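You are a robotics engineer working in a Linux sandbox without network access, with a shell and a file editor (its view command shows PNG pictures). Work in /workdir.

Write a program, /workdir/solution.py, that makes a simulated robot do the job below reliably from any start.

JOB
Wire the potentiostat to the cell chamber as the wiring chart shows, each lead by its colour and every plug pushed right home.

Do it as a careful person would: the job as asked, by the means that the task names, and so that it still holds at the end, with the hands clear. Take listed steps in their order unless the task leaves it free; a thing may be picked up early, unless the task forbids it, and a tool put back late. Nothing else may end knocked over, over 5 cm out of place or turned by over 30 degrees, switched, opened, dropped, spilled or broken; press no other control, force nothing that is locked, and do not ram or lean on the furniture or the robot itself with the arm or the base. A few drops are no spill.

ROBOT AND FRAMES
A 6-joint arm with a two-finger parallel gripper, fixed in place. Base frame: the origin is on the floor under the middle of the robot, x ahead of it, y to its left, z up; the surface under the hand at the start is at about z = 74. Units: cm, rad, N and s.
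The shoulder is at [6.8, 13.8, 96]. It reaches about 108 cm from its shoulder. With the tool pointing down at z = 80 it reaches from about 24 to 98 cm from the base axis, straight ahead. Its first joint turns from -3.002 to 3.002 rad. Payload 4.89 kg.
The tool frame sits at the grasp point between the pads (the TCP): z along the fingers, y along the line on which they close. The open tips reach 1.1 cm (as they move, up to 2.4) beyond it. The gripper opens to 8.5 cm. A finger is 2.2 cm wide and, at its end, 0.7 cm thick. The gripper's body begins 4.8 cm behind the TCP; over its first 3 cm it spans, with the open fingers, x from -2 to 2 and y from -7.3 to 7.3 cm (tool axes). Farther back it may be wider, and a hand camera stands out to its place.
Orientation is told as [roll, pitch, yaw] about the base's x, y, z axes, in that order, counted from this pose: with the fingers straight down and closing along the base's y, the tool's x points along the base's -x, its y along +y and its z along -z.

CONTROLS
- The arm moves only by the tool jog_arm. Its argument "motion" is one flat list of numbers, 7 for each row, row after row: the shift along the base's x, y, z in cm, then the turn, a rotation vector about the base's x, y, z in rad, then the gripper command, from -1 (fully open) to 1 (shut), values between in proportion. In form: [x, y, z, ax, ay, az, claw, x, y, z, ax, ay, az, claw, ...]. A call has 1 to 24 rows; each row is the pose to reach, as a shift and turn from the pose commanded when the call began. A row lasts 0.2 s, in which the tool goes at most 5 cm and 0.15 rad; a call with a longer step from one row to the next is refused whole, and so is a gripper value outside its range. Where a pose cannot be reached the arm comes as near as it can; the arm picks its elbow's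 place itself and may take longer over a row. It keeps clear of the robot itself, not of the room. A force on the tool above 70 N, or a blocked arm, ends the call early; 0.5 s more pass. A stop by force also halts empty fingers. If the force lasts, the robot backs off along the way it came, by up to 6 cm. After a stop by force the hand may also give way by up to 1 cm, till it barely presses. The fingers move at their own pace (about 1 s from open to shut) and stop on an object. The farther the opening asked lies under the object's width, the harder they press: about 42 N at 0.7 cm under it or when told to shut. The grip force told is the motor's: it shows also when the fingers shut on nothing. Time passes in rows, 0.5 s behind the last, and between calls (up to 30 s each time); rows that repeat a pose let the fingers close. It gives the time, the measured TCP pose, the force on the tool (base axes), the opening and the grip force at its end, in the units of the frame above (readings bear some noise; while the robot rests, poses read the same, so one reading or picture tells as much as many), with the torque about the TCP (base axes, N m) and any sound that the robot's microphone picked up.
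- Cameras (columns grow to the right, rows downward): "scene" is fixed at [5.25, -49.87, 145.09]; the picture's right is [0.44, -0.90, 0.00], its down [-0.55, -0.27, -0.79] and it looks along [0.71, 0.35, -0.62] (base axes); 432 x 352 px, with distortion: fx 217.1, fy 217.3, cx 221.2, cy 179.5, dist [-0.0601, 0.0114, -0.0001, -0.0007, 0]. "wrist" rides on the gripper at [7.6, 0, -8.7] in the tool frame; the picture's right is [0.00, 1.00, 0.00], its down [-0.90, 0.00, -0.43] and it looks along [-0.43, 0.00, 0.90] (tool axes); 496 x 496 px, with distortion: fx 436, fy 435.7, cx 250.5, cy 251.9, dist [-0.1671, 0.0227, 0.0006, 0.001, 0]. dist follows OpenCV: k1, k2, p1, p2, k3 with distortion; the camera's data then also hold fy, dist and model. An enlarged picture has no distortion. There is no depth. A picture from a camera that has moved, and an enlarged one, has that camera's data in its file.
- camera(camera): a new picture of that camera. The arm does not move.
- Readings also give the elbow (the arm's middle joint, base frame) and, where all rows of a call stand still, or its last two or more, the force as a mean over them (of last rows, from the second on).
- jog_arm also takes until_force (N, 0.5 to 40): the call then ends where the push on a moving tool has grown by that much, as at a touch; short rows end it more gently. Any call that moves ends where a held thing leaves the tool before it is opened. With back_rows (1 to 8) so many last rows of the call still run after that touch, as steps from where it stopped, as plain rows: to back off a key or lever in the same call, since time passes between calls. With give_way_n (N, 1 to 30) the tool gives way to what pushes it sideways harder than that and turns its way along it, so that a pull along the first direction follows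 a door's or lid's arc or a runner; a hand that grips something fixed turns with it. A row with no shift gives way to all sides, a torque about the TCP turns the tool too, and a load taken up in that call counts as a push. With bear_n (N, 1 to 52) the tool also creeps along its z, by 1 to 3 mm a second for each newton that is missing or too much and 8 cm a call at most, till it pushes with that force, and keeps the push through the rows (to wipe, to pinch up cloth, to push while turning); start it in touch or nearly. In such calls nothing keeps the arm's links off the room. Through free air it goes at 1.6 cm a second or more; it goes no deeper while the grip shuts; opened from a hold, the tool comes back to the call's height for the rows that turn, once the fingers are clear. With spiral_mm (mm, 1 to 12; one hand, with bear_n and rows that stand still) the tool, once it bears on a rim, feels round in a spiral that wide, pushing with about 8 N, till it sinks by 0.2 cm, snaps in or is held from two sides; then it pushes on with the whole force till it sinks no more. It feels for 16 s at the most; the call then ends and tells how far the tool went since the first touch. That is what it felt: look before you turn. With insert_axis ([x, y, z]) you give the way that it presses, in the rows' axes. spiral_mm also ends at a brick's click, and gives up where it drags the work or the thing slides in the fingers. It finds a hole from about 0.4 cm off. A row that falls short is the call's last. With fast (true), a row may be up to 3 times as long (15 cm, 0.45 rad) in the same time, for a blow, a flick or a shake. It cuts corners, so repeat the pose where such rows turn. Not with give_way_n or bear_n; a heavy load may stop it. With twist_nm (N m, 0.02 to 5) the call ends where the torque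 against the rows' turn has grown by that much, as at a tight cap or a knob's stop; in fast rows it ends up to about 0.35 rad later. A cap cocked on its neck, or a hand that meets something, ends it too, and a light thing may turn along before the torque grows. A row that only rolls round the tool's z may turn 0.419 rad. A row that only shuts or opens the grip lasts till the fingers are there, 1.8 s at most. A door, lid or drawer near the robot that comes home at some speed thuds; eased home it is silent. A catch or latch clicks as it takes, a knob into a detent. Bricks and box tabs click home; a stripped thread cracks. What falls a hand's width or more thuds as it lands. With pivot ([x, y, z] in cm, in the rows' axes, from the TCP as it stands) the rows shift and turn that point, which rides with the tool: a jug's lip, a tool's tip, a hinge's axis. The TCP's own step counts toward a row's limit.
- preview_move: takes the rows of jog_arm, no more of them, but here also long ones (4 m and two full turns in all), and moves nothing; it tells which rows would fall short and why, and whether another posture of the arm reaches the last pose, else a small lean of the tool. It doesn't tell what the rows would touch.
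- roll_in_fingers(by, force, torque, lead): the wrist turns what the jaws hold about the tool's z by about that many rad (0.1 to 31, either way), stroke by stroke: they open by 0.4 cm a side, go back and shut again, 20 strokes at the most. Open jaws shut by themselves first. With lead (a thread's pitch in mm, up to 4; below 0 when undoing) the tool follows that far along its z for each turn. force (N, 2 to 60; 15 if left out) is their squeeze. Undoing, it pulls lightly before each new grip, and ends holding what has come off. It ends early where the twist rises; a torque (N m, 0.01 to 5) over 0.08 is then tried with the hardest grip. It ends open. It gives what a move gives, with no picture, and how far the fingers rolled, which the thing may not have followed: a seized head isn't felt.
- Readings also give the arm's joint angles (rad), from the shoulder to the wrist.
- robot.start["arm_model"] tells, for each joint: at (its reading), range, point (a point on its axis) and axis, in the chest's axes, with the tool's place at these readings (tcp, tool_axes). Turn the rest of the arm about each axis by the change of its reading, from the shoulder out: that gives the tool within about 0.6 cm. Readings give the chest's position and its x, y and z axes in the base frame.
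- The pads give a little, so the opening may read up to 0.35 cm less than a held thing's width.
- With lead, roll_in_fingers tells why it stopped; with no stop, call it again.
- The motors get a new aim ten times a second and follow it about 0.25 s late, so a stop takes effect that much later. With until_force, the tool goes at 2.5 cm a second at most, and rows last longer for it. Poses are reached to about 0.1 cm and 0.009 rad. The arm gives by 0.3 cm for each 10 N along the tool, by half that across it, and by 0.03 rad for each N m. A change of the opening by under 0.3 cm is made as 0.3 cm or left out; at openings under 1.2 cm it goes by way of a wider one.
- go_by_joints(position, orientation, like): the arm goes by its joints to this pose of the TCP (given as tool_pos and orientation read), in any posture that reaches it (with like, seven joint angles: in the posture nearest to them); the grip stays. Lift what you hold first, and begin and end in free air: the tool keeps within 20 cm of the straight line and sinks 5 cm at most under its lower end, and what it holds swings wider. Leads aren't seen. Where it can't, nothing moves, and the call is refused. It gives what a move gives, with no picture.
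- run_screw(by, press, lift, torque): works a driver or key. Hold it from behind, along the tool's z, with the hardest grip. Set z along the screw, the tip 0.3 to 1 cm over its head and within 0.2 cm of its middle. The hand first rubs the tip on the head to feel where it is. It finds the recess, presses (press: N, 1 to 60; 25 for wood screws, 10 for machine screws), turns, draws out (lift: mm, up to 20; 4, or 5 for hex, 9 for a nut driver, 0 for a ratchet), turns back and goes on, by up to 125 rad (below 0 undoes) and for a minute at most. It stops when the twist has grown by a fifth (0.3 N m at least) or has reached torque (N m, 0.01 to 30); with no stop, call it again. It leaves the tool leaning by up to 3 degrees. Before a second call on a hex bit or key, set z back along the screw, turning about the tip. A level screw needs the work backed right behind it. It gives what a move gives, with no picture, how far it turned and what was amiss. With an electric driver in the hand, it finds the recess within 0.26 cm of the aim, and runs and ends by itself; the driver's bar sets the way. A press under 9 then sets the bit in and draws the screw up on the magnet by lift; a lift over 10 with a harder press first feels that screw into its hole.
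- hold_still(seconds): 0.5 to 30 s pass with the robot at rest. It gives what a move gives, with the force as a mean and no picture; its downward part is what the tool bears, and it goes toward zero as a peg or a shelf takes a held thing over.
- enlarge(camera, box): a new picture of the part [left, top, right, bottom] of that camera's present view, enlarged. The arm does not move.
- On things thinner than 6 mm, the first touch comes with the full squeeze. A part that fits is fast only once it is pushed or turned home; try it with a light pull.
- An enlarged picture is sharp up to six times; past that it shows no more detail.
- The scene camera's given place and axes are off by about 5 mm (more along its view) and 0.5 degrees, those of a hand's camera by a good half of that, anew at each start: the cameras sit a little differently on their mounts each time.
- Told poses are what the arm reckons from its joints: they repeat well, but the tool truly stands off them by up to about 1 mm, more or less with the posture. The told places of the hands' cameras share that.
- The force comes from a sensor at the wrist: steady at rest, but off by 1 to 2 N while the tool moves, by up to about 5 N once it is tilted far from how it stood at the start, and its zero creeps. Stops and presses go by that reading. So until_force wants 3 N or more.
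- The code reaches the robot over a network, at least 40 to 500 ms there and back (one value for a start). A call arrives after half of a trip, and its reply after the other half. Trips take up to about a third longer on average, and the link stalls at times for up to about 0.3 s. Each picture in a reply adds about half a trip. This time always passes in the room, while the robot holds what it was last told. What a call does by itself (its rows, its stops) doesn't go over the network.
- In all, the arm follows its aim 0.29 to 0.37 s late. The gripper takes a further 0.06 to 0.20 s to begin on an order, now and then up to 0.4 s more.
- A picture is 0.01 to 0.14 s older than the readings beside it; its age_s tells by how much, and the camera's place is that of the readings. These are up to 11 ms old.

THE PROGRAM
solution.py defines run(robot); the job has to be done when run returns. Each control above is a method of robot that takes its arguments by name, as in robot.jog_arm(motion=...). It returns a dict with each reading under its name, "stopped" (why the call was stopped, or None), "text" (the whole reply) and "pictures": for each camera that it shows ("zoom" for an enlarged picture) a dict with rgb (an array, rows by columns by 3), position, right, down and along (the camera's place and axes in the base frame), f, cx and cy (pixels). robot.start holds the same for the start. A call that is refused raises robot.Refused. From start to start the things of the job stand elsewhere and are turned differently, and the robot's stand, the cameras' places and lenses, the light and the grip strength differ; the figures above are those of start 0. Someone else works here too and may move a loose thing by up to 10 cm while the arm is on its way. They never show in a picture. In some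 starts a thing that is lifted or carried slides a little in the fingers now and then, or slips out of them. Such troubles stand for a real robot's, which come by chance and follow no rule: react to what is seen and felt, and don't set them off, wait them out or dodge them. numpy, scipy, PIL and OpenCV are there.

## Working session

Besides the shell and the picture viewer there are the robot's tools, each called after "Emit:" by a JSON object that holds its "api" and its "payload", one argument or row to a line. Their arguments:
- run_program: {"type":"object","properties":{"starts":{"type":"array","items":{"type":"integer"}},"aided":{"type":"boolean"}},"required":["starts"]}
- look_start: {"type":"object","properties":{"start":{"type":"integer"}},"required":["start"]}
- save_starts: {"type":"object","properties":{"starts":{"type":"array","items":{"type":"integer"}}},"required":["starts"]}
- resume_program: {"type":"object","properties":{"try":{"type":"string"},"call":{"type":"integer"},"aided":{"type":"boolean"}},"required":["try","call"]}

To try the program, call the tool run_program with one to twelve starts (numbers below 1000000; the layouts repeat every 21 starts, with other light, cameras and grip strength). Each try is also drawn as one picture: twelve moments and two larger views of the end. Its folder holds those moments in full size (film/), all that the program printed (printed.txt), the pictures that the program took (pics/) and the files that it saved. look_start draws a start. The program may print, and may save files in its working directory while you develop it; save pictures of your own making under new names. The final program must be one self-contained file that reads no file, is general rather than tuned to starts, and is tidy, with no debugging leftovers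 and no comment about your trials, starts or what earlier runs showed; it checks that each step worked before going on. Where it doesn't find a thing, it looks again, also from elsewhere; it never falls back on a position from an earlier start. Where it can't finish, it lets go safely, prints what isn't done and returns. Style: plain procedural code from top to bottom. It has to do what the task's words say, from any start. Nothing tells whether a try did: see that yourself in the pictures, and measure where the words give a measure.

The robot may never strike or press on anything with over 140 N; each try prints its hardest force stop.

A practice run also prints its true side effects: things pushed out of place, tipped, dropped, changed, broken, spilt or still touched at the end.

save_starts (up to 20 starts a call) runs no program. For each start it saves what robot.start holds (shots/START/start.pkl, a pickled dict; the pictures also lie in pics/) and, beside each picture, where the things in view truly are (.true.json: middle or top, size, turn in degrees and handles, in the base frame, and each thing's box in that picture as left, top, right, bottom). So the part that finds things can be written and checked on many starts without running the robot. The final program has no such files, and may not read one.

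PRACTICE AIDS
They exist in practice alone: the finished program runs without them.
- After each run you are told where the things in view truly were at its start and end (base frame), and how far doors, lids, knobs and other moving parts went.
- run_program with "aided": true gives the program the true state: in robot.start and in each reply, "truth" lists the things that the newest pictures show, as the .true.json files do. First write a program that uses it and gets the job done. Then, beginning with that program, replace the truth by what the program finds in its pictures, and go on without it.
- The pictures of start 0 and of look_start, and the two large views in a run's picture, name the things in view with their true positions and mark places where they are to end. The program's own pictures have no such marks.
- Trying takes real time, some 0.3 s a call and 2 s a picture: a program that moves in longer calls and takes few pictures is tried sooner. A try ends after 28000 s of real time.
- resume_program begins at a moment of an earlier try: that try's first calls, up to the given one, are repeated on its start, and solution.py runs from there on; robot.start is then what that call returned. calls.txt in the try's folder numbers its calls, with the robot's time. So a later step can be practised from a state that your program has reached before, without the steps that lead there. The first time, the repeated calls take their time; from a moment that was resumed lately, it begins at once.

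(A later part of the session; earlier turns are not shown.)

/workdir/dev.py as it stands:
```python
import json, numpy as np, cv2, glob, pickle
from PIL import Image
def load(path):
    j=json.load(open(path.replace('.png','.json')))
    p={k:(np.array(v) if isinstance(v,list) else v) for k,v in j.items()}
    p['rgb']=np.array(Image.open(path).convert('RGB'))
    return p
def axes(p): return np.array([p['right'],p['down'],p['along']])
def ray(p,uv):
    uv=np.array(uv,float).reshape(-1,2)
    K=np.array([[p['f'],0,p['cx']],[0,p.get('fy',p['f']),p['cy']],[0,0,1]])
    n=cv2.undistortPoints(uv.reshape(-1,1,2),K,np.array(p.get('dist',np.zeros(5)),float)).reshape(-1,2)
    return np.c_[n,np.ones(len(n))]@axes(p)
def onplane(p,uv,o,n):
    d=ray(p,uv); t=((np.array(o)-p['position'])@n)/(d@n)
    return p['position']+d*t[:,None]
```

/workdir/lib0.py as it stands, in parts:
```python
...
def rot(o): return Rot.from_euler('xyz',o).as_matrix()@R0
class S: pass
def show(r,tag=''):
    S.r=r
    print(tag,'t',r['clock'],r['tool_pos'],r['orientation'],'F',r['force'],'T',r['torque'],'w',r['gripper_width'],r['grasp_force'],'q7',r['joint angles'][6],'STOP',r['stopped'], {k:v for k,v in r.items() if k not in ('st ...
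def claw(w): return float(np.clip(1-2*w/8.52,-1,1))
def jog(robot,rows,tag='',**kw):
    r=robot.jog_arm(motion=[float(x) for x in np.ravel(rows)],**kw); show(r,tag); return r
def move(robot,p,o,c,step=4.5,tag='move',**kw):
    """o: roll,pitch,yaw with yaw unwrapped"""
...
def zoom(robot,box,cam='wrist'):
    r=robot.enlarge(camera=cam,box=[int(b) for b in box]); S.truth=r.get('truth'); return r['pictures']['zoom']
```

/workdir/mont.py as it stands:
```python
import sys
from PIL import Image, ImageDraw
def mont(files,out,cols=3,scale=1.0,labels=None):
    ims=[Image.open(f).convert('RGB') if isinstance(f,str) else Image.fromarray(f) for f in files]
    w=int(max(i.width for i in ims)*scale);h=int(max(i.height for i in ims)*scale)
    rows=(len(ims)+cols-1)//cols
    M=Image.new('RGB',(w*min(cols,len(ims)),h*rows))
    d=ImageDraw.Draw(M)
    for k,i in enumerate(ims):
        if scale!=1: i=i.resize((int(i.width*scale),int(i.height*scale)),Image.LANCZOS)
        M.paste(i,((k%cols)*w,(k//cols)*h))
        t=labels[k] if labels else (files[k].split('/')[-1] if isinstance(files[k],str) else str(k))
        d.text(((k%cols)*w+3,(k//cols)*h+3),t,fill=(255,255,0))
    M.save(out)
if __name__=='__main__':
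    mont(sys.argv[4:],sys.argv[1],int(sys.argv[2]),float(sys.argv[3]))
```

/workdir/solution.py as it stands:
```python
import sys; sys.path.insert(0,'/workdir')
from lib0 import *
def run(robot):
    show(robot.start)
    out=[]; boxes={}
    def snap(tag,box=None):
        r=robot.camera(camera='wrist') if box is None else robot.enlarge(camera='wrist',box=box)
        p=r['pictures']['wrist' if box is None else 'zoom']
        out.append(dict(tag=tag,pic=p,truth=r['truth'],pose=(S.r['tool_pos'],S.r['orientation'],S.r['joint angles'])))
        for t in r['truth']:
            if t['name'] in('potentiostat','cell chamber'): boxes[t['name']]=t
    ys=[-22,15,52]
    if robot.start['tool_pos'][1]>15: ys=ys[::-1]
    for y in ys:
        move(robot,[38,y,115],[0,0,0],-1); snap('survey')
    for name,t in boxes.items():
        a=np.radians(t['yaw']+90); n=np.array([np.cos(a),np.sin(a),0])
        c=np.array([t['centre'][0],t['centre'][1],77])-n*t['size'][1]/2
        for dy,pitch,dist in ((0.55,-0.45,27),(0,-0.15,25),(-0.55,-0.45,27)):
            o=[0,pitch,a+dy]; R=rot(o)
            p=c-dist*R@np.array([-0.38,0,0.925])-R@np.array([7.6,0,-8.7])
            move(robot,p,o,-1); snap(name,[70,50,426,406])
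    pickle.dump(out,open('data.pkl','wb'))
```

View /workdir/tmp/a.png

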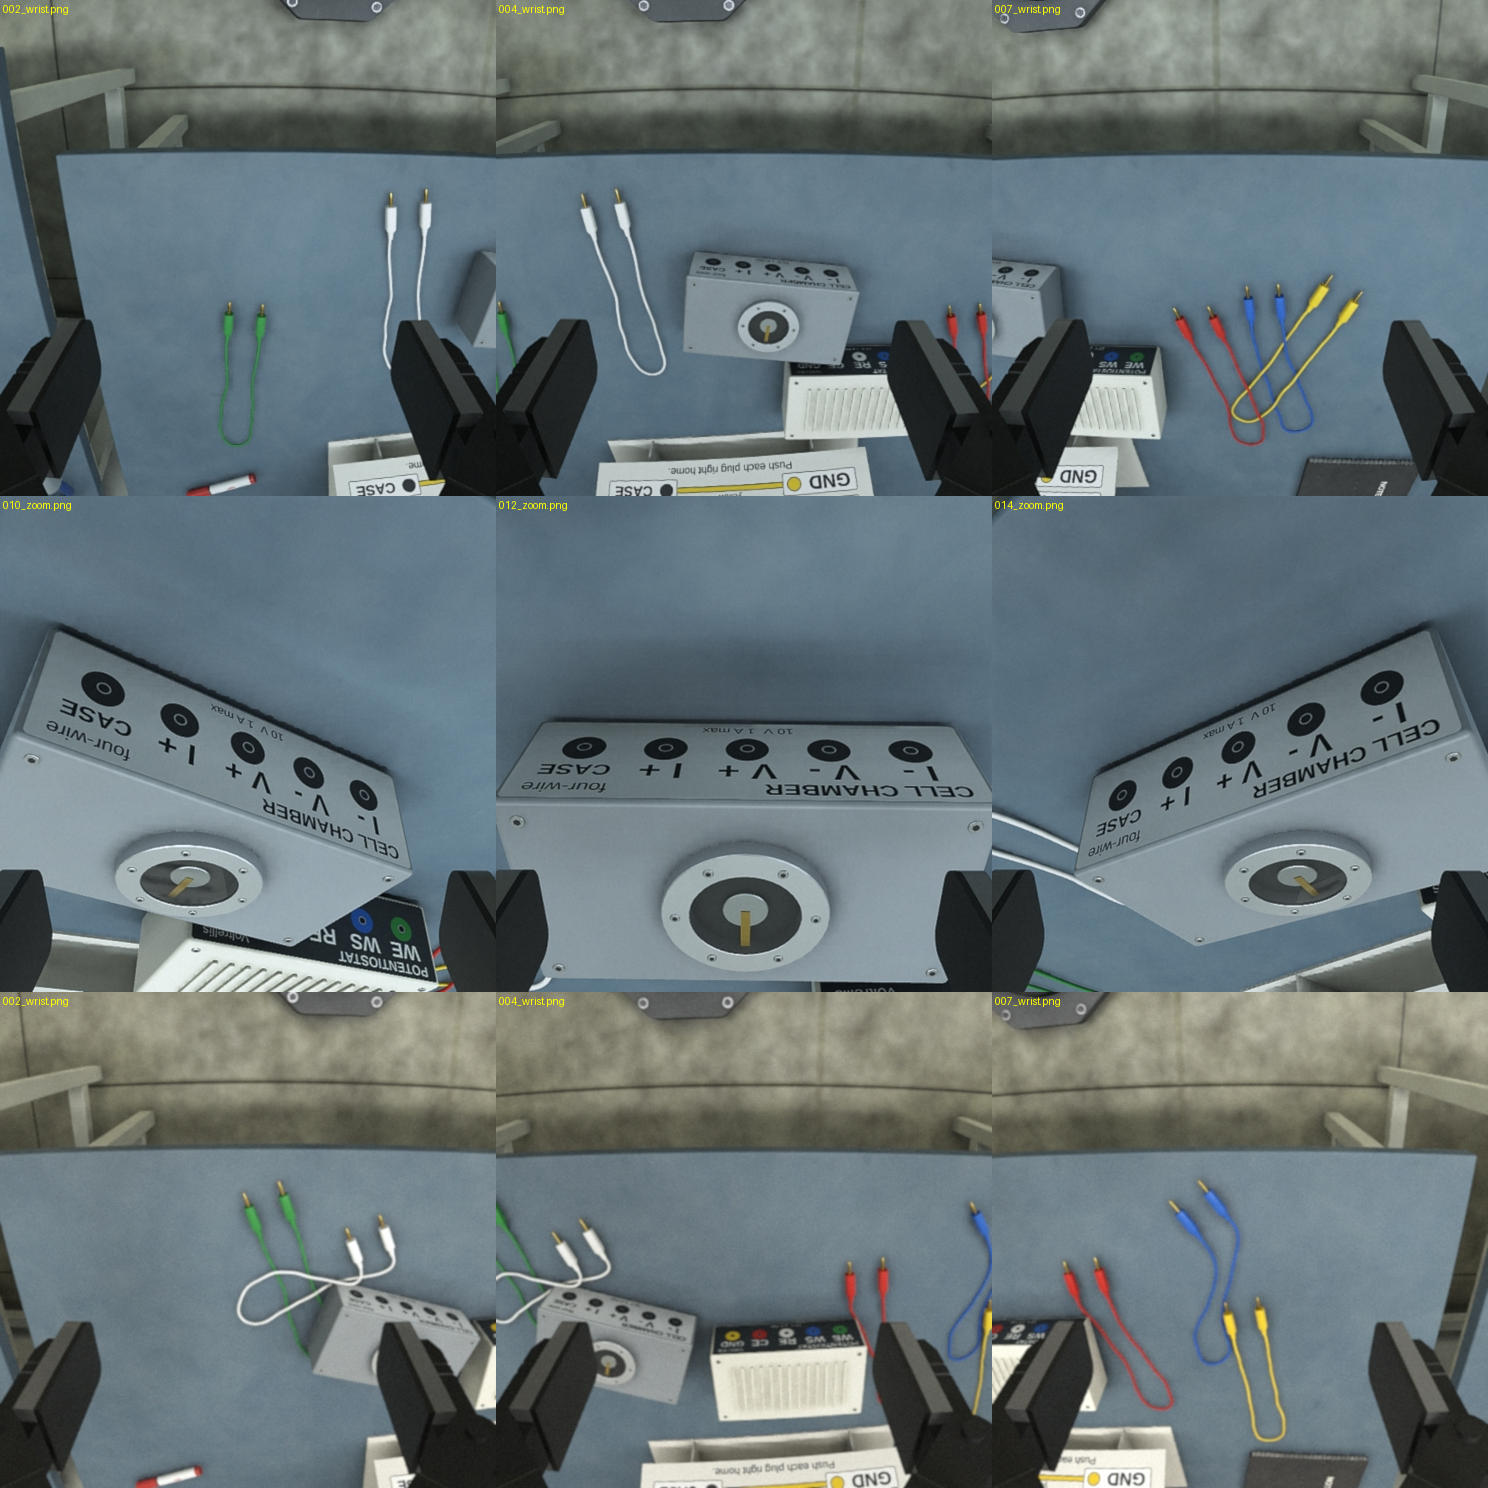

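```bash
cd /workdir; python3 - <<'EOF'
s=open('lib0.py').read()
s=s.replace("    print(tag,'t'","    log(tag,'t'").replace("class S: pass","class S: pass\ndef log(*a):\n    with open('log.txt','a') as f: print(*a,file=f)")
open('lib0.py','w').write(s)
s=open('solution.py').read()
s=s.replace("boxes.items()","list(boxes.items())")
open('solution.py','w').write(s)
EOF
```

```text
(no output)
```

Emit:
{"api": "run_program", "payload": {
  "starts": [10,11,12,13,14,15,16,17,19],
  "aided": true
}}

```text
start 10: the program ran to its end; ended at 9 s after 6 calls; force stops 0; side effects: none; picture: runs/007_start10/film.png
truly, at the start (base frame, cm): yellow lead middle [73.2, 60.0, 74.2]; yellow plug middle [59.0, 65.8, 74.6], turned -104.0 degrees; yellow plug middle [57.9, 61.6, 74.6], turned -104.0 degrees; blue lead middle [63.3, 45.9, 74.2]; blue plug middle [48.3, 49.2, 74.6], turned -94.0 degrees; blue plug middle [47.9, 44.8, 74.6], turned -94.0 degrees; red lead middle [68.0, 30.0, 74.2]; red plug middle [53.3, 34.4, 74.6], turned -98.0 degrees; red plug middle [52.6, 30.0, 74.6], turned -98.0 degrees; white lead middle [62.7, -22.4, 74.2]; white plug middle [48.6, -16.2, 74.6], turned -106.0 degrees; white plug middle [47.5, -20.5, 74.6], turned -105.0 degrees; green lead middle [70.2, -25.2, 74.4]; green plug middle [55.2, -29.3, 74.6], turned -67.0 degrees; potentiostat middle [66.7, 20.2, 77.6], turned -79.0 degrees; cell chamber middle [66.3, -4.5, 77.9], turned -104.0 degrees
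truly, at the end (base frame, cm): yellow lead middle [73.2, 60.0, 74.2]; yellow plug middle [59.0, 65.8, 74.6], turned -104.0 degrees; yellow plug middle [57.9, 61.6, 74.6], turned -104.0 degrees; blue lead middle [63.3, 45.9, 74.2]; blue plug middle [48.3, 49.2, 74.6], turned -94.0 degrees; blue plug middle [47.9, 44.8, 74.6], turned -94.0 degrees; red lead middle [68.0, 30.0, 74.2]; red plug middle [53.3, 34.4, 74.6], turned -98.0 degrees; red plug middle [52.6, 30.0, 74.6], turned -98.0 degrees; white lead middle [62.7, -22.4, 74.2]; white plug middle [48.6, -16.2, 74.6], turned -106.0 degrees; white plug middle [47.5, -20.5, 74.6], turned -105.0 degrees; green lead middle [70.2, -25.2, 74.4]; green plug middle [55.2, -29.3, 74.6], turned -67.0 degrees

start 11: the program ran to its end; ended at 8 s after 6 calls; force stops 0; side effects: none; picture: runs/007_start11/film.png
truly, at the start (base frame, cm): yellow lead middle [65.9, 57.8, 74.2]; yellow plug middle [53.5, 66.9, 74.6], turned -111.0 degrees; yellow plug middle [51.4, 62.9, 74.6], turned -118.0 degrees; blue lead middle [67.6, 60.4, 74.4]; blue plug middle [52.9, 55.7, 74.6], turned -65.0 degrees; blue plug middle [55.0, 51.8, 74.6], turned -67.0 degrees; red lead middle [59.2, 39.3, 74.2]; red plug middle [44.7, 34.1, 74.6], turned -62.0 degrees; red plug middle [46.8, 30.2, 74.6], turned -62.0 degrees; white lead middle [61.0, 3.2, 74.2]; white plug middle [47.2, -3.4, 74.6], turned -56.0 degrees; white plug middle [49.7, -7.1, 74.6], turned -56.0 degrees; green lead middle [55.7, -22.6, 74.2]; green plug middle [40.7, -19.5, 74.6], turned -94.0 degrees; green plug middle [40.4, -23.8, 74.6], turned -94.0 degrees; cell chamber middle [64.8, 1.9, 77.9], turned -103.0 degrees
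truly, at the end (base frame, cm): yellow lead middle [65.9, 57.8, 74.2]; yellow plug middle [53.5, 66.9, 74.6], turned -111.0 degrees; yellow plug middle [51.4, 62.9, 74.6], turned -118.0 degrees; blue lead middle [67.6, 60.4, 74.4]; blue plug middle [52.9, 55.7, 74.6], turned -65.0 degrees; blue plug middle [55.0, 51.8, 74.6], turned -67.0 degrees; red lead middle [59.2, 39.3, 74.2]; red plug middle [44.7, 34.1, 74.6], turned -62.0 degrees; red plug middle [46.8, 30.2, 74.6], turned -62.0 degrees; white lead middle [61.0, 3.2, 74.2]; white plug middle [47.2, -3.4, 74.6], turned -56.0 degrees; white plug middle [49.7, -7.1, 74.6], turned -56.0 degrees; green lead middle [55.7, -22.6, 74.2]; green plug middle [40.7, -19.5, 74.6], turned -94.0 degrees; green plug middle [40.4, -23.8, 74.6], turned -94.0 degrees

start 12: the program ran to its end; ended at 16 s after 12 calls; force stops 0; side effects: none; picture: runs/007_start12/film.png
truly, at the start (base frame, cm): yellow lead middle [61.8, 58.1, 74.2]; yellow plug middle [46.4, 57.5, 74.6], turned -96.0 degrees; blue lead middle [64.6, 39.4, 74.2]; blue plug middle [49.5, 42.2, 74.6], turned -92.0 degrees; blue plug middle [49.3, 37.8, 74.6], turned -92.0 degrees; red lead middle [51.2, 30.6, 74.2]; red plug middle [39.8, 40.8, 74.6], turned -124.0 degrees; red plug middle [37.3, 37.2, 74.6], turned -124.0 degrees; white lead middle [47.8, -19.2, 74.2]; white plug middle [36.2, -9.1, 74.6], turned -123.0 degrees; white plug middle [33.8, -12.8, 74.6], turned -123.0 degrees; green lead middle [64.9, -31.0, 74.3]; green plug middle [52.2, -22.3, 74.6], turned -116.0 degrees; green plug middle [50.2, -26.3, 74.6], turned -116.0 degrees; potentiostat middle [61.7, 25.5, 77.6], turned -94.0 degrees; cell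 chamber middle [57.4, 1.9, 77.9], turned -116.0 degrees
truly, at the end (base frame, cm): red lead middle [51.2, 30.6, 74.2]; white lead middle [47.8, -19.2, 74.2]; white plug middle [36.2, -9.1, 74.6], turned -123.0 degrees; white plug middle [33.8, -12.8, 74.6], turned -123.0 degrees; green lead middle [64.9, -31.0, 74.3]; green plug middle [52.2, -22.3, 74.6], turned -116.0 degrees; green plug middle [50.2, -26.3, 74.6], turned -116.0 degrees; cell chamber middle [57.4, 1.9, 77.9], turned -116.0 degrees; potentiostat middle [61.7, 25.5, 77.6], turned -94.0 degrees; wiring chart middle [83.9, 27.3, 90.2], turned -91.0 degrees

start 13: the program ran to its end; ended at 10 s after 6 calls; force stops 0; side effects: none; picture: runs/007_start13/film.png
truly, at the start (base frame, cm): yellow lead middle [73.1, 67.0, 74.2]; yellow plug middle [59.0, 60.8, 74.6], turned -58.0 degrees; yellow plug middle [61.3, 57.0, 74.6], turned -58.0 degrees; blue lead middle [61.3, 47.7, 74.3]; blue plug middle [48.9, 56.7, 74.6], turned -118.0 degrees; blue plug middle [46.8, 52.8, 74.6], turned -118.0 degrees; red lead middle [62.9, 39.9, 74.3]; red plug middle [48.1, 42.8, 74.6], turned -94.0 degrees; red plug middle [47.3, 38.5, 74.6], turned -92.0 degrees; white lead middle [74.5, -11.2, 74.2]; white plug middle [59.2, -12.3, 74.6], turned -78.0 degrees; white plug middle [60.1, -16.6, 74.6], turned -78.0 degrees; green lead middle [76.1, -34.2, 74.2]; green plug middle [61.9, -28.2, 74.6], turned -105.0 degrees; green plug middle [60.8, -32.5, 74.6], turned -105.0 degrees; cell chamber middle [67.1, 2.1, 77.9], turned -98.0 degrees
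truly, at the end (base frame, cm): yellow lead middle [73.1, 67.0, 74.2]; yellow plug middle [59.0, 60.8, 74.6], turned -58.0 degrees; yellow plug middle [61.3, 57.0, 74.6], turned -58.0 degrees; blue lead middle [61.3, 47.7, 74.3]; blue plug middle [48.9, 56.7, 74.6], turned -118.0 degrees; blue plug middle [46.8, 52.8, 74.6], turned -118.0 degrees; red lead middle [62.9, 39.9, 74.3]; red plug middle [48.1, 42.8, 74.6], turned -94.0 degrees; red plug middle [47.3, 38.5, 74.6], turned -92.0 degrees; white lead middle [74.5, -11.2, 74.2]; white plug middle [59.2, -12.3, 74.6], turned -78.0 degrees; white plug middle [60.1, -16.6, 74.6], turned -78.0 degrees; green lead middle [76.1, -34.2, 74.2]; green plug middle [61.9, -28.2, 74.6], turned -105.0 degrees; green plug middle [60.8, -32.5, 74.6], turned -105.0 degrees

start 14: the program ran to its end; ended at 10 s after 6 calls; force stops 0; side effects: none; picture: runs/007_start14/film.png
truly, at the start (base frame, cm): yellow lead middle [59.7, 57.9, 74.2]; yellow plug middle [44.5, 55.8, 74.6], turned -74.0 degrees; yellow plug middle [45.7, 51.6, 74.6], turned -74.0 degrees; blue lead middle [57.2, 48.7, 74.2]; blue plug middle [42.5, 44.5, 74.6], turned -66.0 degrees; blue plug middle [44.3, 40.5, 74.6], turned -66.0 degrees; red lead middle [50.9, 14.8, 74.2]; red plug middle [39.9, 25.6, 74.6], turned -126.0 degrees; red plug middle [37.3, 22.0, 74.6], turned -126.0 degrees; white lead middle [60.9, -20.7, 74.2]; white plug middle [46.1, -16.4, 74.6], turned -98.0 degrees; white plug middle [45.5, -20.7, 74.6], turned -98.0 degrees; green lead middle [70.0, -32.7, 74.2]; green plug middle [55.1, -36.4, 74.6], turned -68.0 degrees; green plug middle [56.7, -40.4, 74.6], turned -68.0 degrees; cell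 chamber middle [65.9, -6.1, 77.9], turned -91.0 degrees
truly, at the end (base frame, cm): yellow lead middle [59.7, 57.9, 74.2]; yellow plug middle [44.5, 55.8, 74.6], turned -74.0 degrees; yellow plug middle [45.7, 51.6, 74.6], turned -74.0 degrees; blue lead middle [57.2, 48.7, 74.2]; blue plug middle [42.5, 44.5, 74.6], turned -66.0 degrees; blue plug middle [44.3, 40.5, 74.6], turned -66.0 degrees; red lead middle [50.9, 14.8, 74.2]; red plug middle [39.9, 25.6, 74.6], turned -126.0 degrees; red plug middle [37.3, 22.0, 74.6], turned -126.0 degrees; white lead middle [60.9, -20.7, 74.2]; white plug middle [46.1, -16.4, 74.6], turned -98.0 degrees; white plug middle [45.5, -20.7, 74.6], turned -98.0 degrees; green lead middle [70.0, -32.7, 74.2]; green plug middle [55.1, -36.4, 74.6], turned -68.0 degrees; green plug middle [56.7, -40.4, 74.6], turned -68.0 degrees

start 15: the program ran to its end; ended at 9 s after 6 calls; force stops 0; side effects: none; picture: runs/007_start15/film.png
truly, at the start (base frame, cm): yellow lead middle [57.7, 52.9, 74.5]; yellow plug middle [44.5, 61.0, 74.6], turned -112.0 degrees; yellow plug middle [42.8, 56.8, 74.6], turned -117.0 degrees; blue lead middle [56.0, 56.3, 74.2]; blue plug middle [42.1, 49.8, 74.6], turned -57.0 degrees; blue plug middle [44.4, 46.1, 74.6], turned -61.0 degrees; red lead middle [61.7, 47.5, 74.4]; red plug middle [48.0, 40.6, 74.6], turned -53.0 degrees; red plug middle [50.4, 36.9, 74.6], turned -58.0 degrees; white lead middle [51.4, -23.2, 74.3]; white plug middle [39.3, -13.2, 74.6], turned -123.0 degrees; white plug middle [36.3, -19.7, 74.6], turned -111.0 degrees; green lead middle [55.1, -26.2, 74.4]; green plug middle [39.8, -26.1, 74.6], turned -88.0 degrees; green plug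 middle [40.3, -29.9, 74.6], turned -83.0 degrees; cell chamber middle [58.2, -4.3, 77.9], turned -115.0 degrees
truly, at the end (base frame, cm): yellow lead middle [57.7, 52.9, 74.5]; yellow plug middle [44.5, 61.0, 74.6], turned -112.0 degrees; yellow plug middle [42.8, 56.8, 74.6], turned -117.0 degrees; blue lead middle [56.0, 56.3, 74.2]; blue plug middle [42.1, 49.8, 74.6], turned -57.0 degrees; blue plug middle [44.4, 46.1, 74.6], turned -61.0 degrees; red lead middle [61.7, 47.5, 74.4]; red plug middle [48.0, 40.6, 74.6], turned -53.0 degrees; red plug middle [50.4, 36.9, 74.6], turned -58.0 degrees; white lead middle [51.4, -23.2, 74.3]; white plug middle [39.3, -13.2, 74.6], turned -123.0 degrees; white plug middle [36.3, -19.7, 74.6], turned -111.0 degrees; green lead middle [55.1, -26.2, 74.4]; green plug middle [39.8, -26.1, 74.6], turned -88.0 degrees; green plug middle [40.3, -29.9, 74.6], turned -83.0 degrees

start 16: the program ran to its end; ended at 17 s after 12 calls; force stops 0; side effects: none; picture: runs/007_start16/film.png
truly, at the start (base frame, cm): yellow lead middle [72.3, 53.2, 74.2]; yellow plug middle [57.2, 56.5, 74.6], turned -94.0 degrees; yellow plug middle [57.0, 52.1, 74.6], turned -94.0 degrees; blue lead middle [58.5, 55.5, 74.3]; blue plug middle [43.5, 57.2, 74.6], turned -95.0 degrees; blue plug middle [43.1, 52.8, 74.6], turned -95.0 degrees; red lead middle [54.3, 43.0, 74.2]; red plug middle [39.1, 41.1, 74.6], turned -75.0 degrees; red plug middle [40.2, 36.9, 74.6], turned -75.0 degrees; white lead middle [57.1, -4.0, 74.2]; white plug middle [43.1, 1.9, 74.6], turned -78.0 degrees; white plug middle [44.0, -2.4, 74.6], turned -78.0 degrees; green lead middle [56.6, -13.1, 74.2]; green plug middle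 [41.0, -14.1, 74.6], turned -65.0 degrees; green plug middle [42.9, -18.1, 74.6], turned -65.0 degrees; cell chamber middle [60.8, 6.1, 77.9], turned -113.0 degrees
truly, at the end (base frame, cm): yellow lead middle [72.3, 53.2, 74.2]; yellow plug middle [57.2, 56.5, 74.6], turned -94.0 degrees; yellow plug middle [57.0, 52.1, 74.6], turned -94.0 degrees; blue lead middle [58.5, 55.5, 74.3]; blue plug middle [43.5, 57.2, 74.6], turned -95.0 degrees; blue plug middle [43.1, 52.8, 74.6], turned -95.0 degrees; red lead middle [54.3, 43.0, 74.2]; red plug middle [39.1, 41.1, 74.6], turned -75.0 degrees; red plug middle [40.2, 36.9, 74.6], turned -75.0 degrees; white lead middle [57.1, -4.0, 74.2]; white plug middle [43.1, 1.9, 74.6], turned -78.0 degrees; white plug middle [44.0, -2.4, 74.6], turned -78.0 degrees; green lead middle [56.6, -13.1, 74.2]; green plug middle [41.0, -14.1, 74.6], turned -65.0 degrees; green plug middle [42.9, -18.1, 74.6], turned -65.0 degrees; cell chamber middle [60.8, 6.1, 77.9], turned -113.0 degrees

start 17: the program ran to its end; ended at 9 s after 6 calls; force stops 0; side effects: none; picture: runs/007_start17/film.png
truly, at the start (base frame, cm): yellow lead middle [71.1, 67.8, 74.2]; yellow plug middle [56.3, 72.0, 74.6], turned -97.0 degrees; yellow plug middle [55.7, 67.6, 74.6], turned -97.0 degrees; blue lead middle [56.0, 53.7, 74.2]; blue plug middle [42.9, 61.7, 74.6], turned -114.0 degrees; blue plug middle [41.2, 57.7, 74.6], turned -114.0 degrees; red lead middle [64.6, 43.6, 74.2]; red plug middle [49.5, 46.8, 74.6], turned -94.0 degrees; red plug middle [49.2, 42.4, 74.6], turned -94.0 degrees; white lead middle [68.4, 3.6, 74.2]; white plug middle [53.1, 4.1, 74.6], turned -84.0 degrees; white plug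 middle [53.5, -0.3, 74.6], turned -84.0 degrees; green lead middle [61.8, -14.2, 74.2]; green plug middle [48.3, -21.5, 74.6], turned -54.0 degrees; green plug middle [50.9, -25.0, 74.6], turned -54.0 degrees; cell chamber middle [67.0, 8.8, 77.9], turned -88.0 degrees
truly, at the end (base frame, cm): yellow lead middle [71.1, 67.8, 74.2]; yellow plug middle [56.3, 72.0, 74.6], turned -97.0 degrees; yellow plug middle [55.7, 67.6, 74.6], turned -97.0 degrees; blue lead middle [56.0, 53.7, 74.2]; blue plug middle [42.9, 61.7, 74.6], turned -114.0 degrees; blue plug middle [41.2, 57.7, 74.6], turned -114.0 degrees; red lead middle [64.6, 43.6, 74.2]; red plug middle [49.5, 46.8, 74.6], turned -94.0 degrees; red plug middle [49.2, 42.4, 74.6], turned -94.0 degrees; white lead middle [68.4, 3.6, 74.2]; white plug middle [53.1, 4.1, 74.6], turned -84.0 degrees; white plug middle [53.5, -0.3, 74.6], turned -84.0 degrees; green lead middle [61.8, -14.2, 74.2]; green plug middle [48.3, -21.5, 74.6], turned -54.0 degrees; green plug middle [50.9, -25.0, 74.6], turned -54.0 degrees

start 19: the program ran to its end; ended at 13 s after 12 calls; force stops 0; side effects: none; picture: runs/007_start19/film.png
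truly, at the start (base frame, cm): yellow lead middle [62.7, 58.1, 74.3]; yellow plug middle [48.9, 64.9, 74.6], turned -105.0 degrees; yellow plug middle [47.6, 60.7, 74.6], turned -106.0 degrees; blue lead middle [63.3, 57.3, 74.4]; blue plug middle [50.6, 52.5, 74.6], turned -52.0 degrees; blue plug middle [49.7, 47.8, 74.6], turned -55.0 degrees; red lead middle [52.9, 27.8, 74.2]; red plug middle [38.2, 32.4, 74.6], turned -99.0 degrees; red plug middle [37.5, 28.1, 74.6], turned -99.0 degrees; white lead middle [46.0, -12.6, 74.2]; white plug middle [30.9, -9.8, 74.6], turned -92.0 degrees; white plug middle [30.7, -14.2, 74.6], turned -92.0 degrees; green lead middle [50.0, -28.1, 74.2]; green plug middle [38.1, -18.4, 74.6], turned -121.0 degrees; green plug middle [35.8, -22.1, 74.6], turned -121.0 degrees; potentiostat middle [61.6, 26.8, 77.6], turned -78.0 degrees
truly, at the end (base frame, cm): red lead middle [52.9, 27.8, 74.2]; white lead middle [46.0, -12.6, 74.2]; white plug middle [30.9, -9.8, 74.6], turned -92.0 degrees; white plug middle [30.7, -14.2, 74.6], turned -92.0 degrees; green lead middle [50.0, -28.1, 74.2]; green plug middle [38.1, -18.4, 74.6], turned -121.0 degrees; green plug middle [35.8, -22.1, 74.6], turned -121.0 degrees; cell chamber middle [59.9, 3.6, 77.9], turned -92.0 degrees; potentiostat middle [61.6, 26.8, 77.6], turned -78.0 degrees; wiring chart middle [84.9, 21.4, 90.2], turned -86.0 degrees
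```

```bash
cd /workdir; cat >> dev.py <<'EOF'
def project(p,P):
    q=(np.asarray(P,float)-p['position'])@axes(p).T
    z=np.maximum(q[...,2],1e-3); x=q[...,0]/z; y=q[...,1]/z
    bad=(q[...,2]<1)
    if 'dist' in p:
        k1,k2,p1,p2,k3=p['dist']; r=x*x+y*y; bad|=r>1.2
        g=1+r*(k1+r*(k2+r*k3))
        x,y=x*g+2*p1*x*y+p2*(r+2*x*x),y*g+p1*(r+2*y*y)+2*p2*x*y
    uv=np.stack([p['f']*x+p['cx'],p.get('fy',p['f'])*y+p['cy']],-1); uv[bad]=-1e3
    return uv
def ortho(p,xs,ys,z):
    X,Y=np.meshgrid(xs,ys,indexing='ij'); uv=project(p,np.stack([X,Y,np.full_like(X,z)],-1)).astype(np.float32)
    return cv2.remap(p['rgb'],uv[...,0],uv[...,1],cv2.INTER_LINEAR),uv
def survey(s):
    d=sorted(glob.glob(f'runs/00[67]_start{s}'))[-1]
    return pickle.load(open(d+'/data.pkl','rb'))
EOF
python3 - <<'EOF'
from dev import *
from mont import mont
xs=np.arange(92,18,-0.25); ys=np.arange(82,-48,-0.25)
ims=[]
for s in range(20):
    M=np.zeros((len(xs),len(ys),3),np.uint8); best=np.full(M.shape[:2],1e9)
    for e in survey(s)[:3]:
        im,uv=ortho(e['pic'],xs,ys,74.3)
        c=np.abs(uv[...,0]-248); c[(uv.min(-1)<0)|(uv.max(-1)>495)]=2e9
        m=c<best; M[m]=im[m]; best[m]=c[m]
    for x in range(20,91,10):
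        r=int((92-x)*4); cv2.putText(M,str(x),(0,r+4),0,0.4,(255,255,0))
    for y in range(-40,81,20):
        c=int((82-y)*4); cv2.putText(M,str(y),(c-8,290),0,0.4,(255,255,0))
    ims.append(M)
mont(ims,'tmp/a.png',4,0.95)
EOF
```

```text
(no output)
```

View /workdir/tmp/a.png

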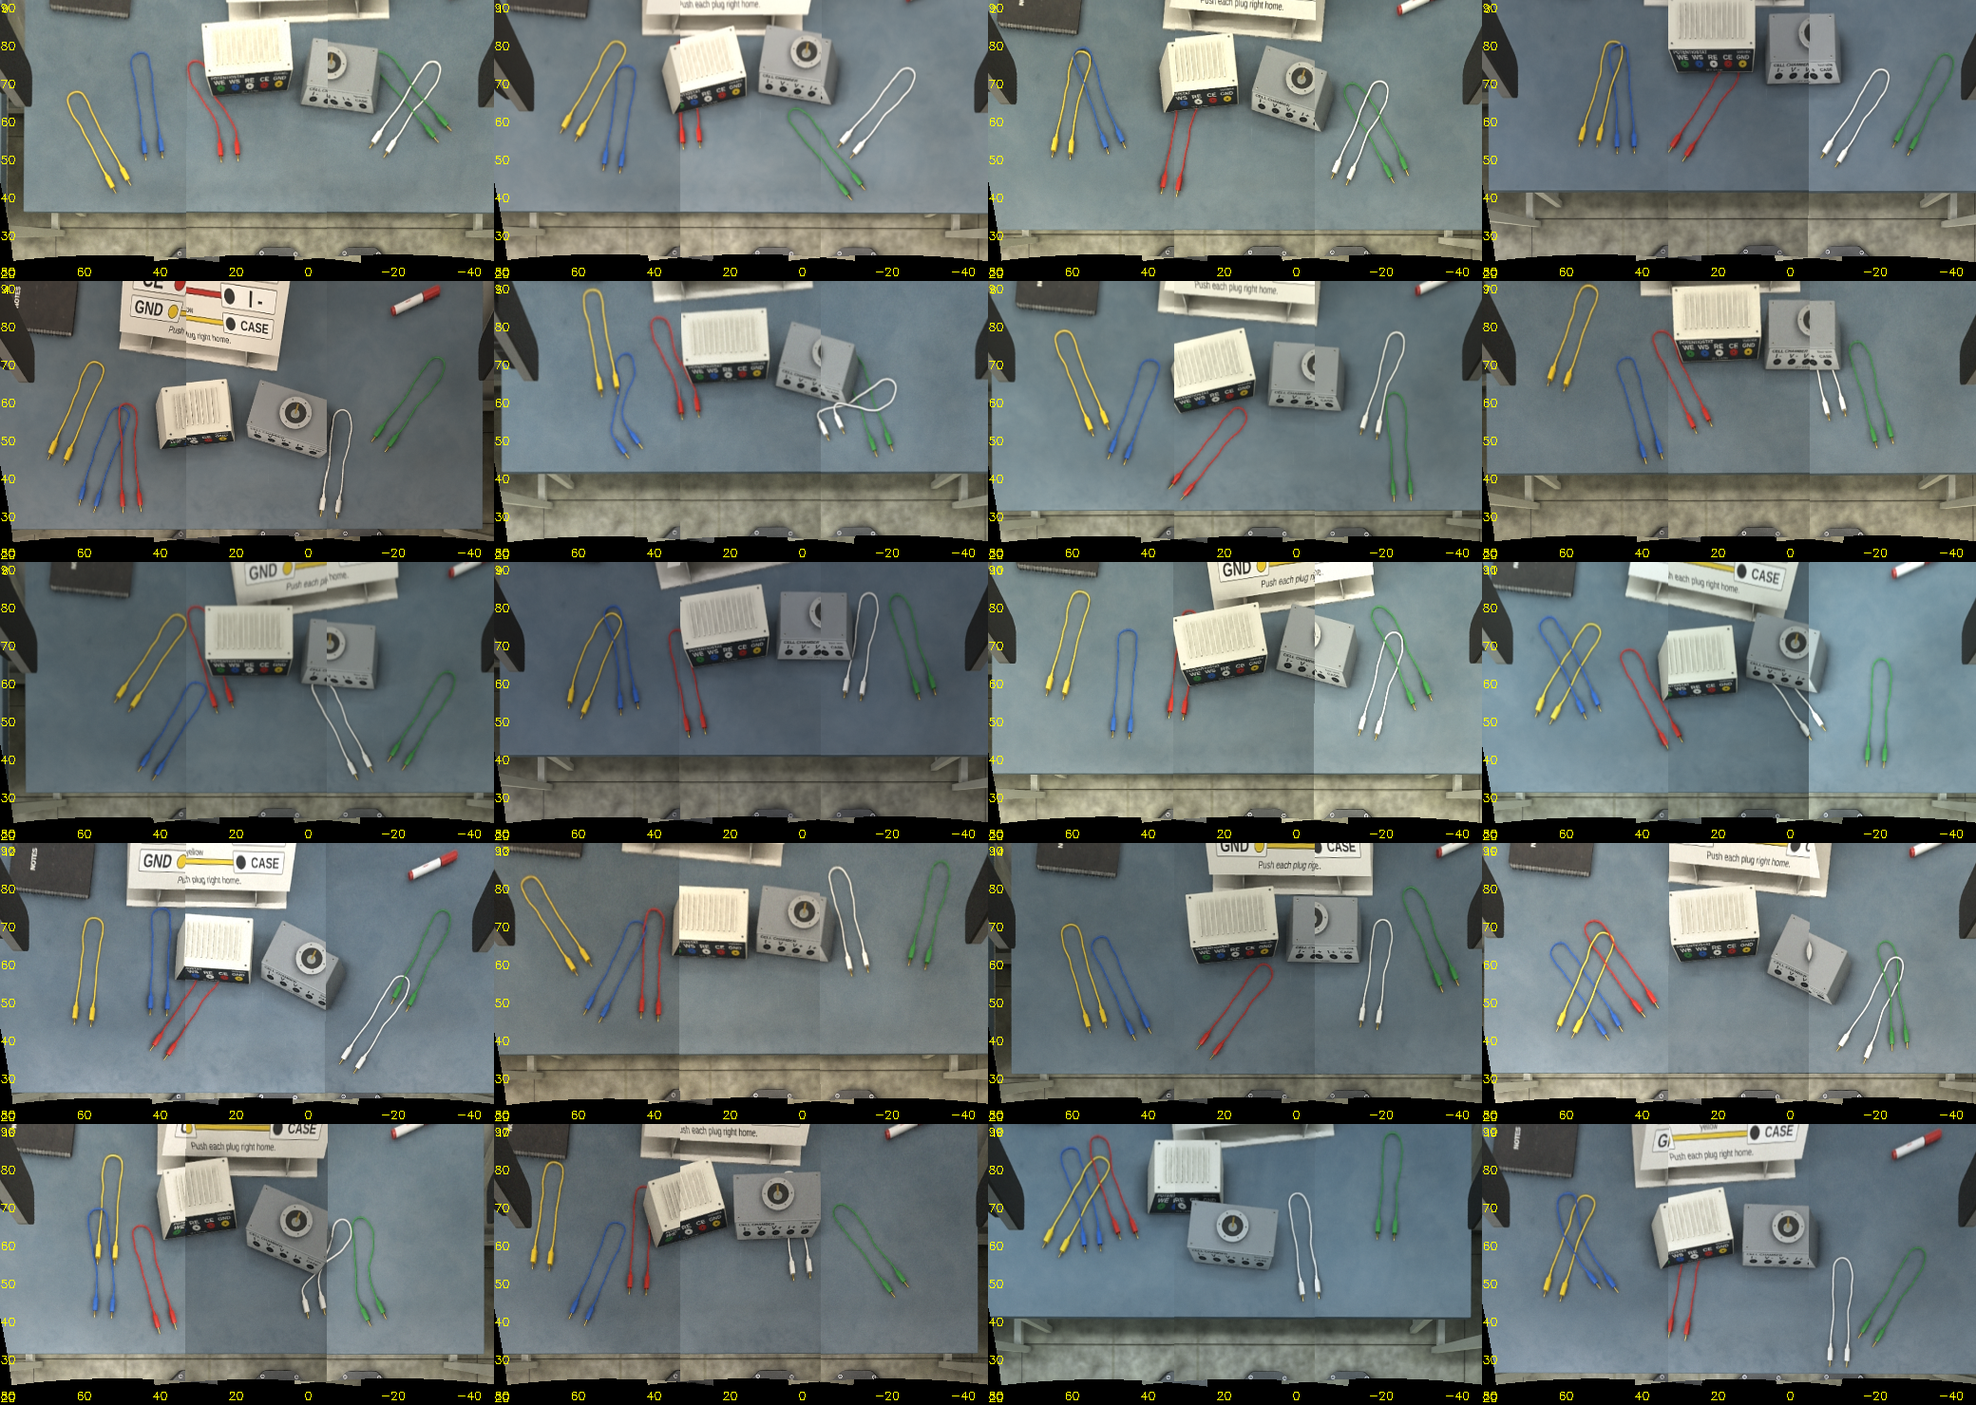

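```bash
cd /workdir; cat >> lib0.py <<'EOF'
def scene_zoom(robot,c,half=32):
    import sys; from dev import project
    p=robot.start['pictures']['scene'] if 'scene' in robot.start['pictures'] else S.scene
    uv=project(p,np.array([c],float))[0]; d=np.linalg.norm(np.array(c)-p['position']); h=min(170,half*p['f']/d)
    u=np.clip(uv[0],h*1.2,431-h*1.2); v=np.clip(uv[1],h,351-h)
    return zoom(robot,[max(0,u-h*1.2),v-h,min(432,u+h*1.2),v+h],'scene')
def grasp(robot,c,head):
    u=np.array([np.cos(head),np.sin(head),0]); g=np.array(c)-1.0*u
    q1=np.arctan2(g[1],g[0])-np.arcsin(13.4/np.hypot(g[0],g[1]))
    yaw=q1+np.clip((head-q1+np.pi)%(2*np.pi)-np.pi,-3.04,3.04)
    move(robot,[g[0],g[1],86],[0,0,yaw],claw(2.6))
    move(robot,[g[0],g[1],76.6],[0,0,yaw],claw(2.6))
    jog(robot,[[0,0,0,0,0,0,1]],'close')
    return g,yaw
def plugs(truth,col): return [(np.array(t['centre']),np.radians(t['yaw']-90)) for t in truth if t['name']==col+' plug']
EOF
cat > solution.py <<'EOF'
import sys; sys.path.insert(0,'/workdir')
from lib0 import *
def run(robot):
    show(robot.start)
    if abs(robot.start['tool_pos'][0]-58.64)<0.1:
        move(robot,[60,33,95],[0,0,0],1)
        move(robot,[59,30,79],[0,0,0],1)
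        for i in range(8):
            r=jog(robot,[[0,-0.25*k,0,0,0,0,1] for k in range(1,4)])
            log([t for t in r['truth'] if 'cell' in t['name']])
            if abs(r['force'][1])>45: break
        scene_zoom(robot,[60,20,78])
        jog(robot,[[0,2,0,0,0,0,1]])
        return
    c,h=plugs(robot.start['truth'],'red')[0]
    g,yaw=grasp(robot,c,h)
    for z in (82,88,96,106,118,130):
        move(robot,[g[0],g[1],z],[0,0,yaw],1,step=1.5)
        scene_zoom(robot,[g[0]+8,g[1],74+(z-74)/2])
EOF
```

```text
(no output)
```

Emit:
{"api": "run_program", "payload": {
  "starts": [2,18],
  "aided": true
}}

```text
start 2: the program ran to its end; ended at 23 s after 16 calls; force stops 0; side effects: ps red lead a is still touched; picture: runs/008_start2/film.png
truly, at the start (base frame, cm): yellow lead middle [67.6, 59.4, 74.2]; yellow plug middle [52.9, 64.4, 74.6], turned -102.0 degrees; yellow plug middle [52.3, 60.0, 74.6], turned -95.0 degrees; blue lead middle [68.7, 54.2, 74.4]; blue plug middle [53.7, 51.1, 74.6], turned -70.0 degrees; blue plug middle [55.2, 46.9, 74.6], turned -66.0 degrees; red lead middle [57.9, 30.8, 74.2]; red plug middle [43.4, 36.0, 74.6], turned -101.0 degrees; red plug middle [42.6, 31.7, 74.6], turned -101.0 degrees; white lead middle [60.2, -17.6, 74.4]; white plug middle [47.2, -9.6, 74.6], turned -113.0 degrees; white plug middle [45.5, -13.4, 74.6], turned -113.0 degrees; green lead middle [60.4, -18.5, 74.3]; green plug middle [46.0, -23.7, 74.6], turned -62.0 degrees; green plug middle [48.0, -27.6, 74.6], turned -68.0 degrees; cell chamber middle [65.2, 1.8, 77.9], turned -107.0 degrees
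truly, at the end (base frame, cm): yellow lead middle [67.6, 59.4, 74.2]; yellow plug middle [52.9, 64.4, 74.6], turned -102.0 degrees; yellow plug middle [52.3, 60.0, 74.6], turned -95.0 degrees; blue lead middle [68.7, 54.2, 74.4]; blue plug middle [53.7, 51.1, 74.6], turned -70.0 degrees; blue plug middle [55.2, 46.9, 74.6], turned -66.0 degrees; red lead middle [53.9, 35.7, 106.5]; red plug middle [43.5, 36.0, 128.0], turned -101.0 degrees; red plug middle [58.9, 36.0, 79.8], turned 66.0 degrees; white lead middle [60.2, -17.6, 74.4]; white plug middle [47.2, -9.6, 74.6], turned -113.0 degrees; white plug middle [45.5, -13.4, 74.6], turned -113.0 degrees; green lead middle [60.4, -18.5, 74.3]; green plug middle [46.0, -23.7, 74.6], turned -62.0 degrees; green plug middle [48.0, -27.6, 74.6], turned -68.0 degrees

start 18: the program ran to its end; ended at 16 s after 12 calls; force stops 0; side effects: none; picture: runs/008_start18/film.png
truly, at the start (base frame, cm): yellow lead middle [73.8, 57.4, 74.4]; yellow plug middle [61.6, 66.8, 74.6], turned -116.0 degrees; yellow plug middle [59.2, 62.6, 74.6], turned -117.0 degrees; blue lead middle [75.7, 58.4, 74.3]; blue plug middle [60.8, 57.1, 74.6], turned -83.0 degrees; blue plug middle [61.1, 53.0, 74.6], turned -83.0 degrees; red lead middle [78.6, 51.1, 74.4]; red plug middle [64.1, 48.5, 74.6], turned -70.0 degrees; red plug middle [64.3, 43.9, 74.6], turned -69.0 degrees; white lead middle [63.4, -0.4, 74.2]; white plug middle [48.0, -0.2, 74.6], turned -83.0 degrees; white plug middle [48.6, -4.6, 74.6], turned -83.0 degrees; green lead middle [79.3, -23.4, 74.2]; green plug middle [64.3, -20.2, 74.6], turned -94.0 degrees; green plug middle [64.0, -24.6, 74.6], turned -94.0 degrees; cell chamber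 middle [60.2, 17.6, 77.9], turned -96.0 degrees
truly, at the end (base frame, cm): yellow lead middle [73.8, 57.4, 74.4]; yellow plug middle [61.6, 66.8, 74.6], turned -116.0 degrees; yellow plug middle [59.2, 62.6, 74.6], turned -117.0 degrees; blue lead middle [75.7, 58.4, 74.3]; blue plug middle [60.8, 57.1, 74.6], turned -83.0 degrees; blue plug middle [61.1, 53.0, 74.6], turned -83.0 degrees; red lead middle [78.6, 51.1, 74.4]; red plug middle [64.1, 48.5, 74.6], turned -70.0 degrees; red plug middle [64.3, 43.9, 74.6], turned -69.0 degrees; white plug middle [48.6, -4.6, 74.6], turned -83.0 degrees; green lead middle [79.3, -23.4, 74.2]; cell chamber middle [60.8, 13.2, 77.9], turned -92.0 degrees; potentiostat middle [74.5, 30.5, 77.6], turned -90.0 degrees; wiring chart middle [95.4, 13.3, 90.2], turned -84.0 degrees
```

```bash
cd /workdir; cut -c1-150 runs/008_start2/log.txt | tail -7;  cut -c1-150 runs/008_start18/log.txt | grep -v '^\['; python3 mont.py tmp/a.png 4 1 runs/008_start2/pics/*zoom.png runs/008_start18/pics/*zoom.png
```

```text
close t 9.1 [44.36, 35.82, 76.63] [0.0, -0.002, 2.948] F [0.0, -0.1, 0.9] T [0.0, 0.01, 0.02] w 1.24 32.0 q7 -2.456 STOP None {'mean force': [-0.01, -
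move t 10.8 [44.35, 35.82, 81.99] [-0.002, -0.002, 2.953] F [0.3, -0.3, -0.2] T [0.02, 0.03, -0.01] w 1.24 32.1 q7 -2.463 STOP None {}
move t 12.9 [44.35, 35.8, 88.01] [0.006, -0.003, 2.948] F [1.0, -1.1, -0.4] T [0.14, 0.08, -0.01] w 1.24 31.6 q7 -2.454 STOP None {}
move t 15.1 [44.42, 35.89, 95.99] [0.0, 0.007, 2.948] F [0.2, -0.5, -0.5] T [0.07, 0.02, 0.0] w 1.24 32.0 q7 -2.452 STOP None {}
move t 17.5 [44.33, 35.78, 105.96] [-0.005, 0.0, 2.956] F [0.5, -0.8, -0.4] T [0.1, 0.06, 0.0] w 1.24 31.5 q7 -2.466 STOP None {}
move t 20.3 [44.42, 35.78, 118.05] [0.002, 0.0, 2.948] F [0.1, -0.8, 0.1] T [0.11, 0.01, -0.01] w 1.24 31.9 q7 -2.456 STOP None {}
move t 23.0 [44.41, 35.81, 129.95] [0.002, 0.0, 2.948] F [0.1, -0.5, -0.1] T [0.06, 0.01, 0.0] w 1.24 31.6 q7 -2.456 STOP None {}
 t 0.0 [58.64, 4.71, 108.28] [0.0, -0.002, 0.0] F [0.0, 0.0, 0.0] T [0.0, 0.0, 0.0] w 8.52 0.0 q7 -0.168 STOP None {}
move t 2.2 [60.02, 33.04, 95.03] [-0.002, 0.0, -0.002] F [0.8, -0.7, 0.6] T [0.12, 0.07, 0.04] w 0.0 25.9 q7 0.337 STOP None {}
move t 3.7 [59.0, 30.05, 79.13] [0.0, 0.0, -0.002] F [-0.6, 1.9, 4.4] T [-0.1, 0.01, 0.01] w 0.0 25.3 q7 0.295 STOP None {}
 t 5.1 [59.01, 29.66, 79.32] [-0.005, -0.003, -0.002] F [0.0, 12.9, 8.5] T [-0.35, 0.09, -0.08] w 0.0 25.3 q7 0.291 STOP None {}
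 t 6.5 [59.01, 29.19, 79.54] [-0.005, -0.005, -0.003] F [0.2, 22.3, 13.1] T [-0.39, 0.09, -0.16] w 0.0 25.4 q7 0.284 STOP None {}
 t 7.8 [58.9, 28.64, 79.55] [-0.005, -0.003, -0.003] F [-4.8, 27.9, 14.6] T [-0.53, 0.14, -0.2] w 0.0 25.9 q7 0.278 STOP None {}
 t 9.2 [58.89, 27.93, 79.54] [-0.005, -0.005, -0.005] F [-5.9, 28.3, 14.5] T [-0.59, 0.04, -0.26] w 0.0 25.6 q7 0.267 STOP None {}
 t 10.5 [58.8, 27.16, 79.52] [-0.007, -0.005, -0.005] F [-5.9, 28.6, 13.9] T [-0.58, 0.08, -0.25] w 0.0 25.3 q7 0.255 STOP None {}
 t 11.9 [58.85, 26.32, 79.52] [-0.007, -0.005, -0.005] F [-6.7, 26.9, 15.3] T [-0.63, -0.11, -0.3] w 0.0 25.4 q7 0.241 STOP None {}
 t 13.3 [58.87, 25.59, 79.55] [-0.007, -0.007, -0.005] F [-5.4, 26.9, 14.2] T [-0.61, -0.08, -0.23] w 0.0 25.5 q7 0.229 STOP None {}
 t 14.6 [58.92, 24.67, 79.55] [-0.007, -0.005, -0.004] F [-4.2, 22.4, 15.0] T [-0.49, -0.02, -0.19] w 0.0 26.0 q7 0.211 STOP None {}
 t 15.7 [58.96, 25.97, 78.93] [-0.002, 0.0, -0.002] F [-0.3, -0.4, -0.1] T [0.09, -0.07, 0.01] w 0.0 26.0 q7 0.229 STOP None {}
```

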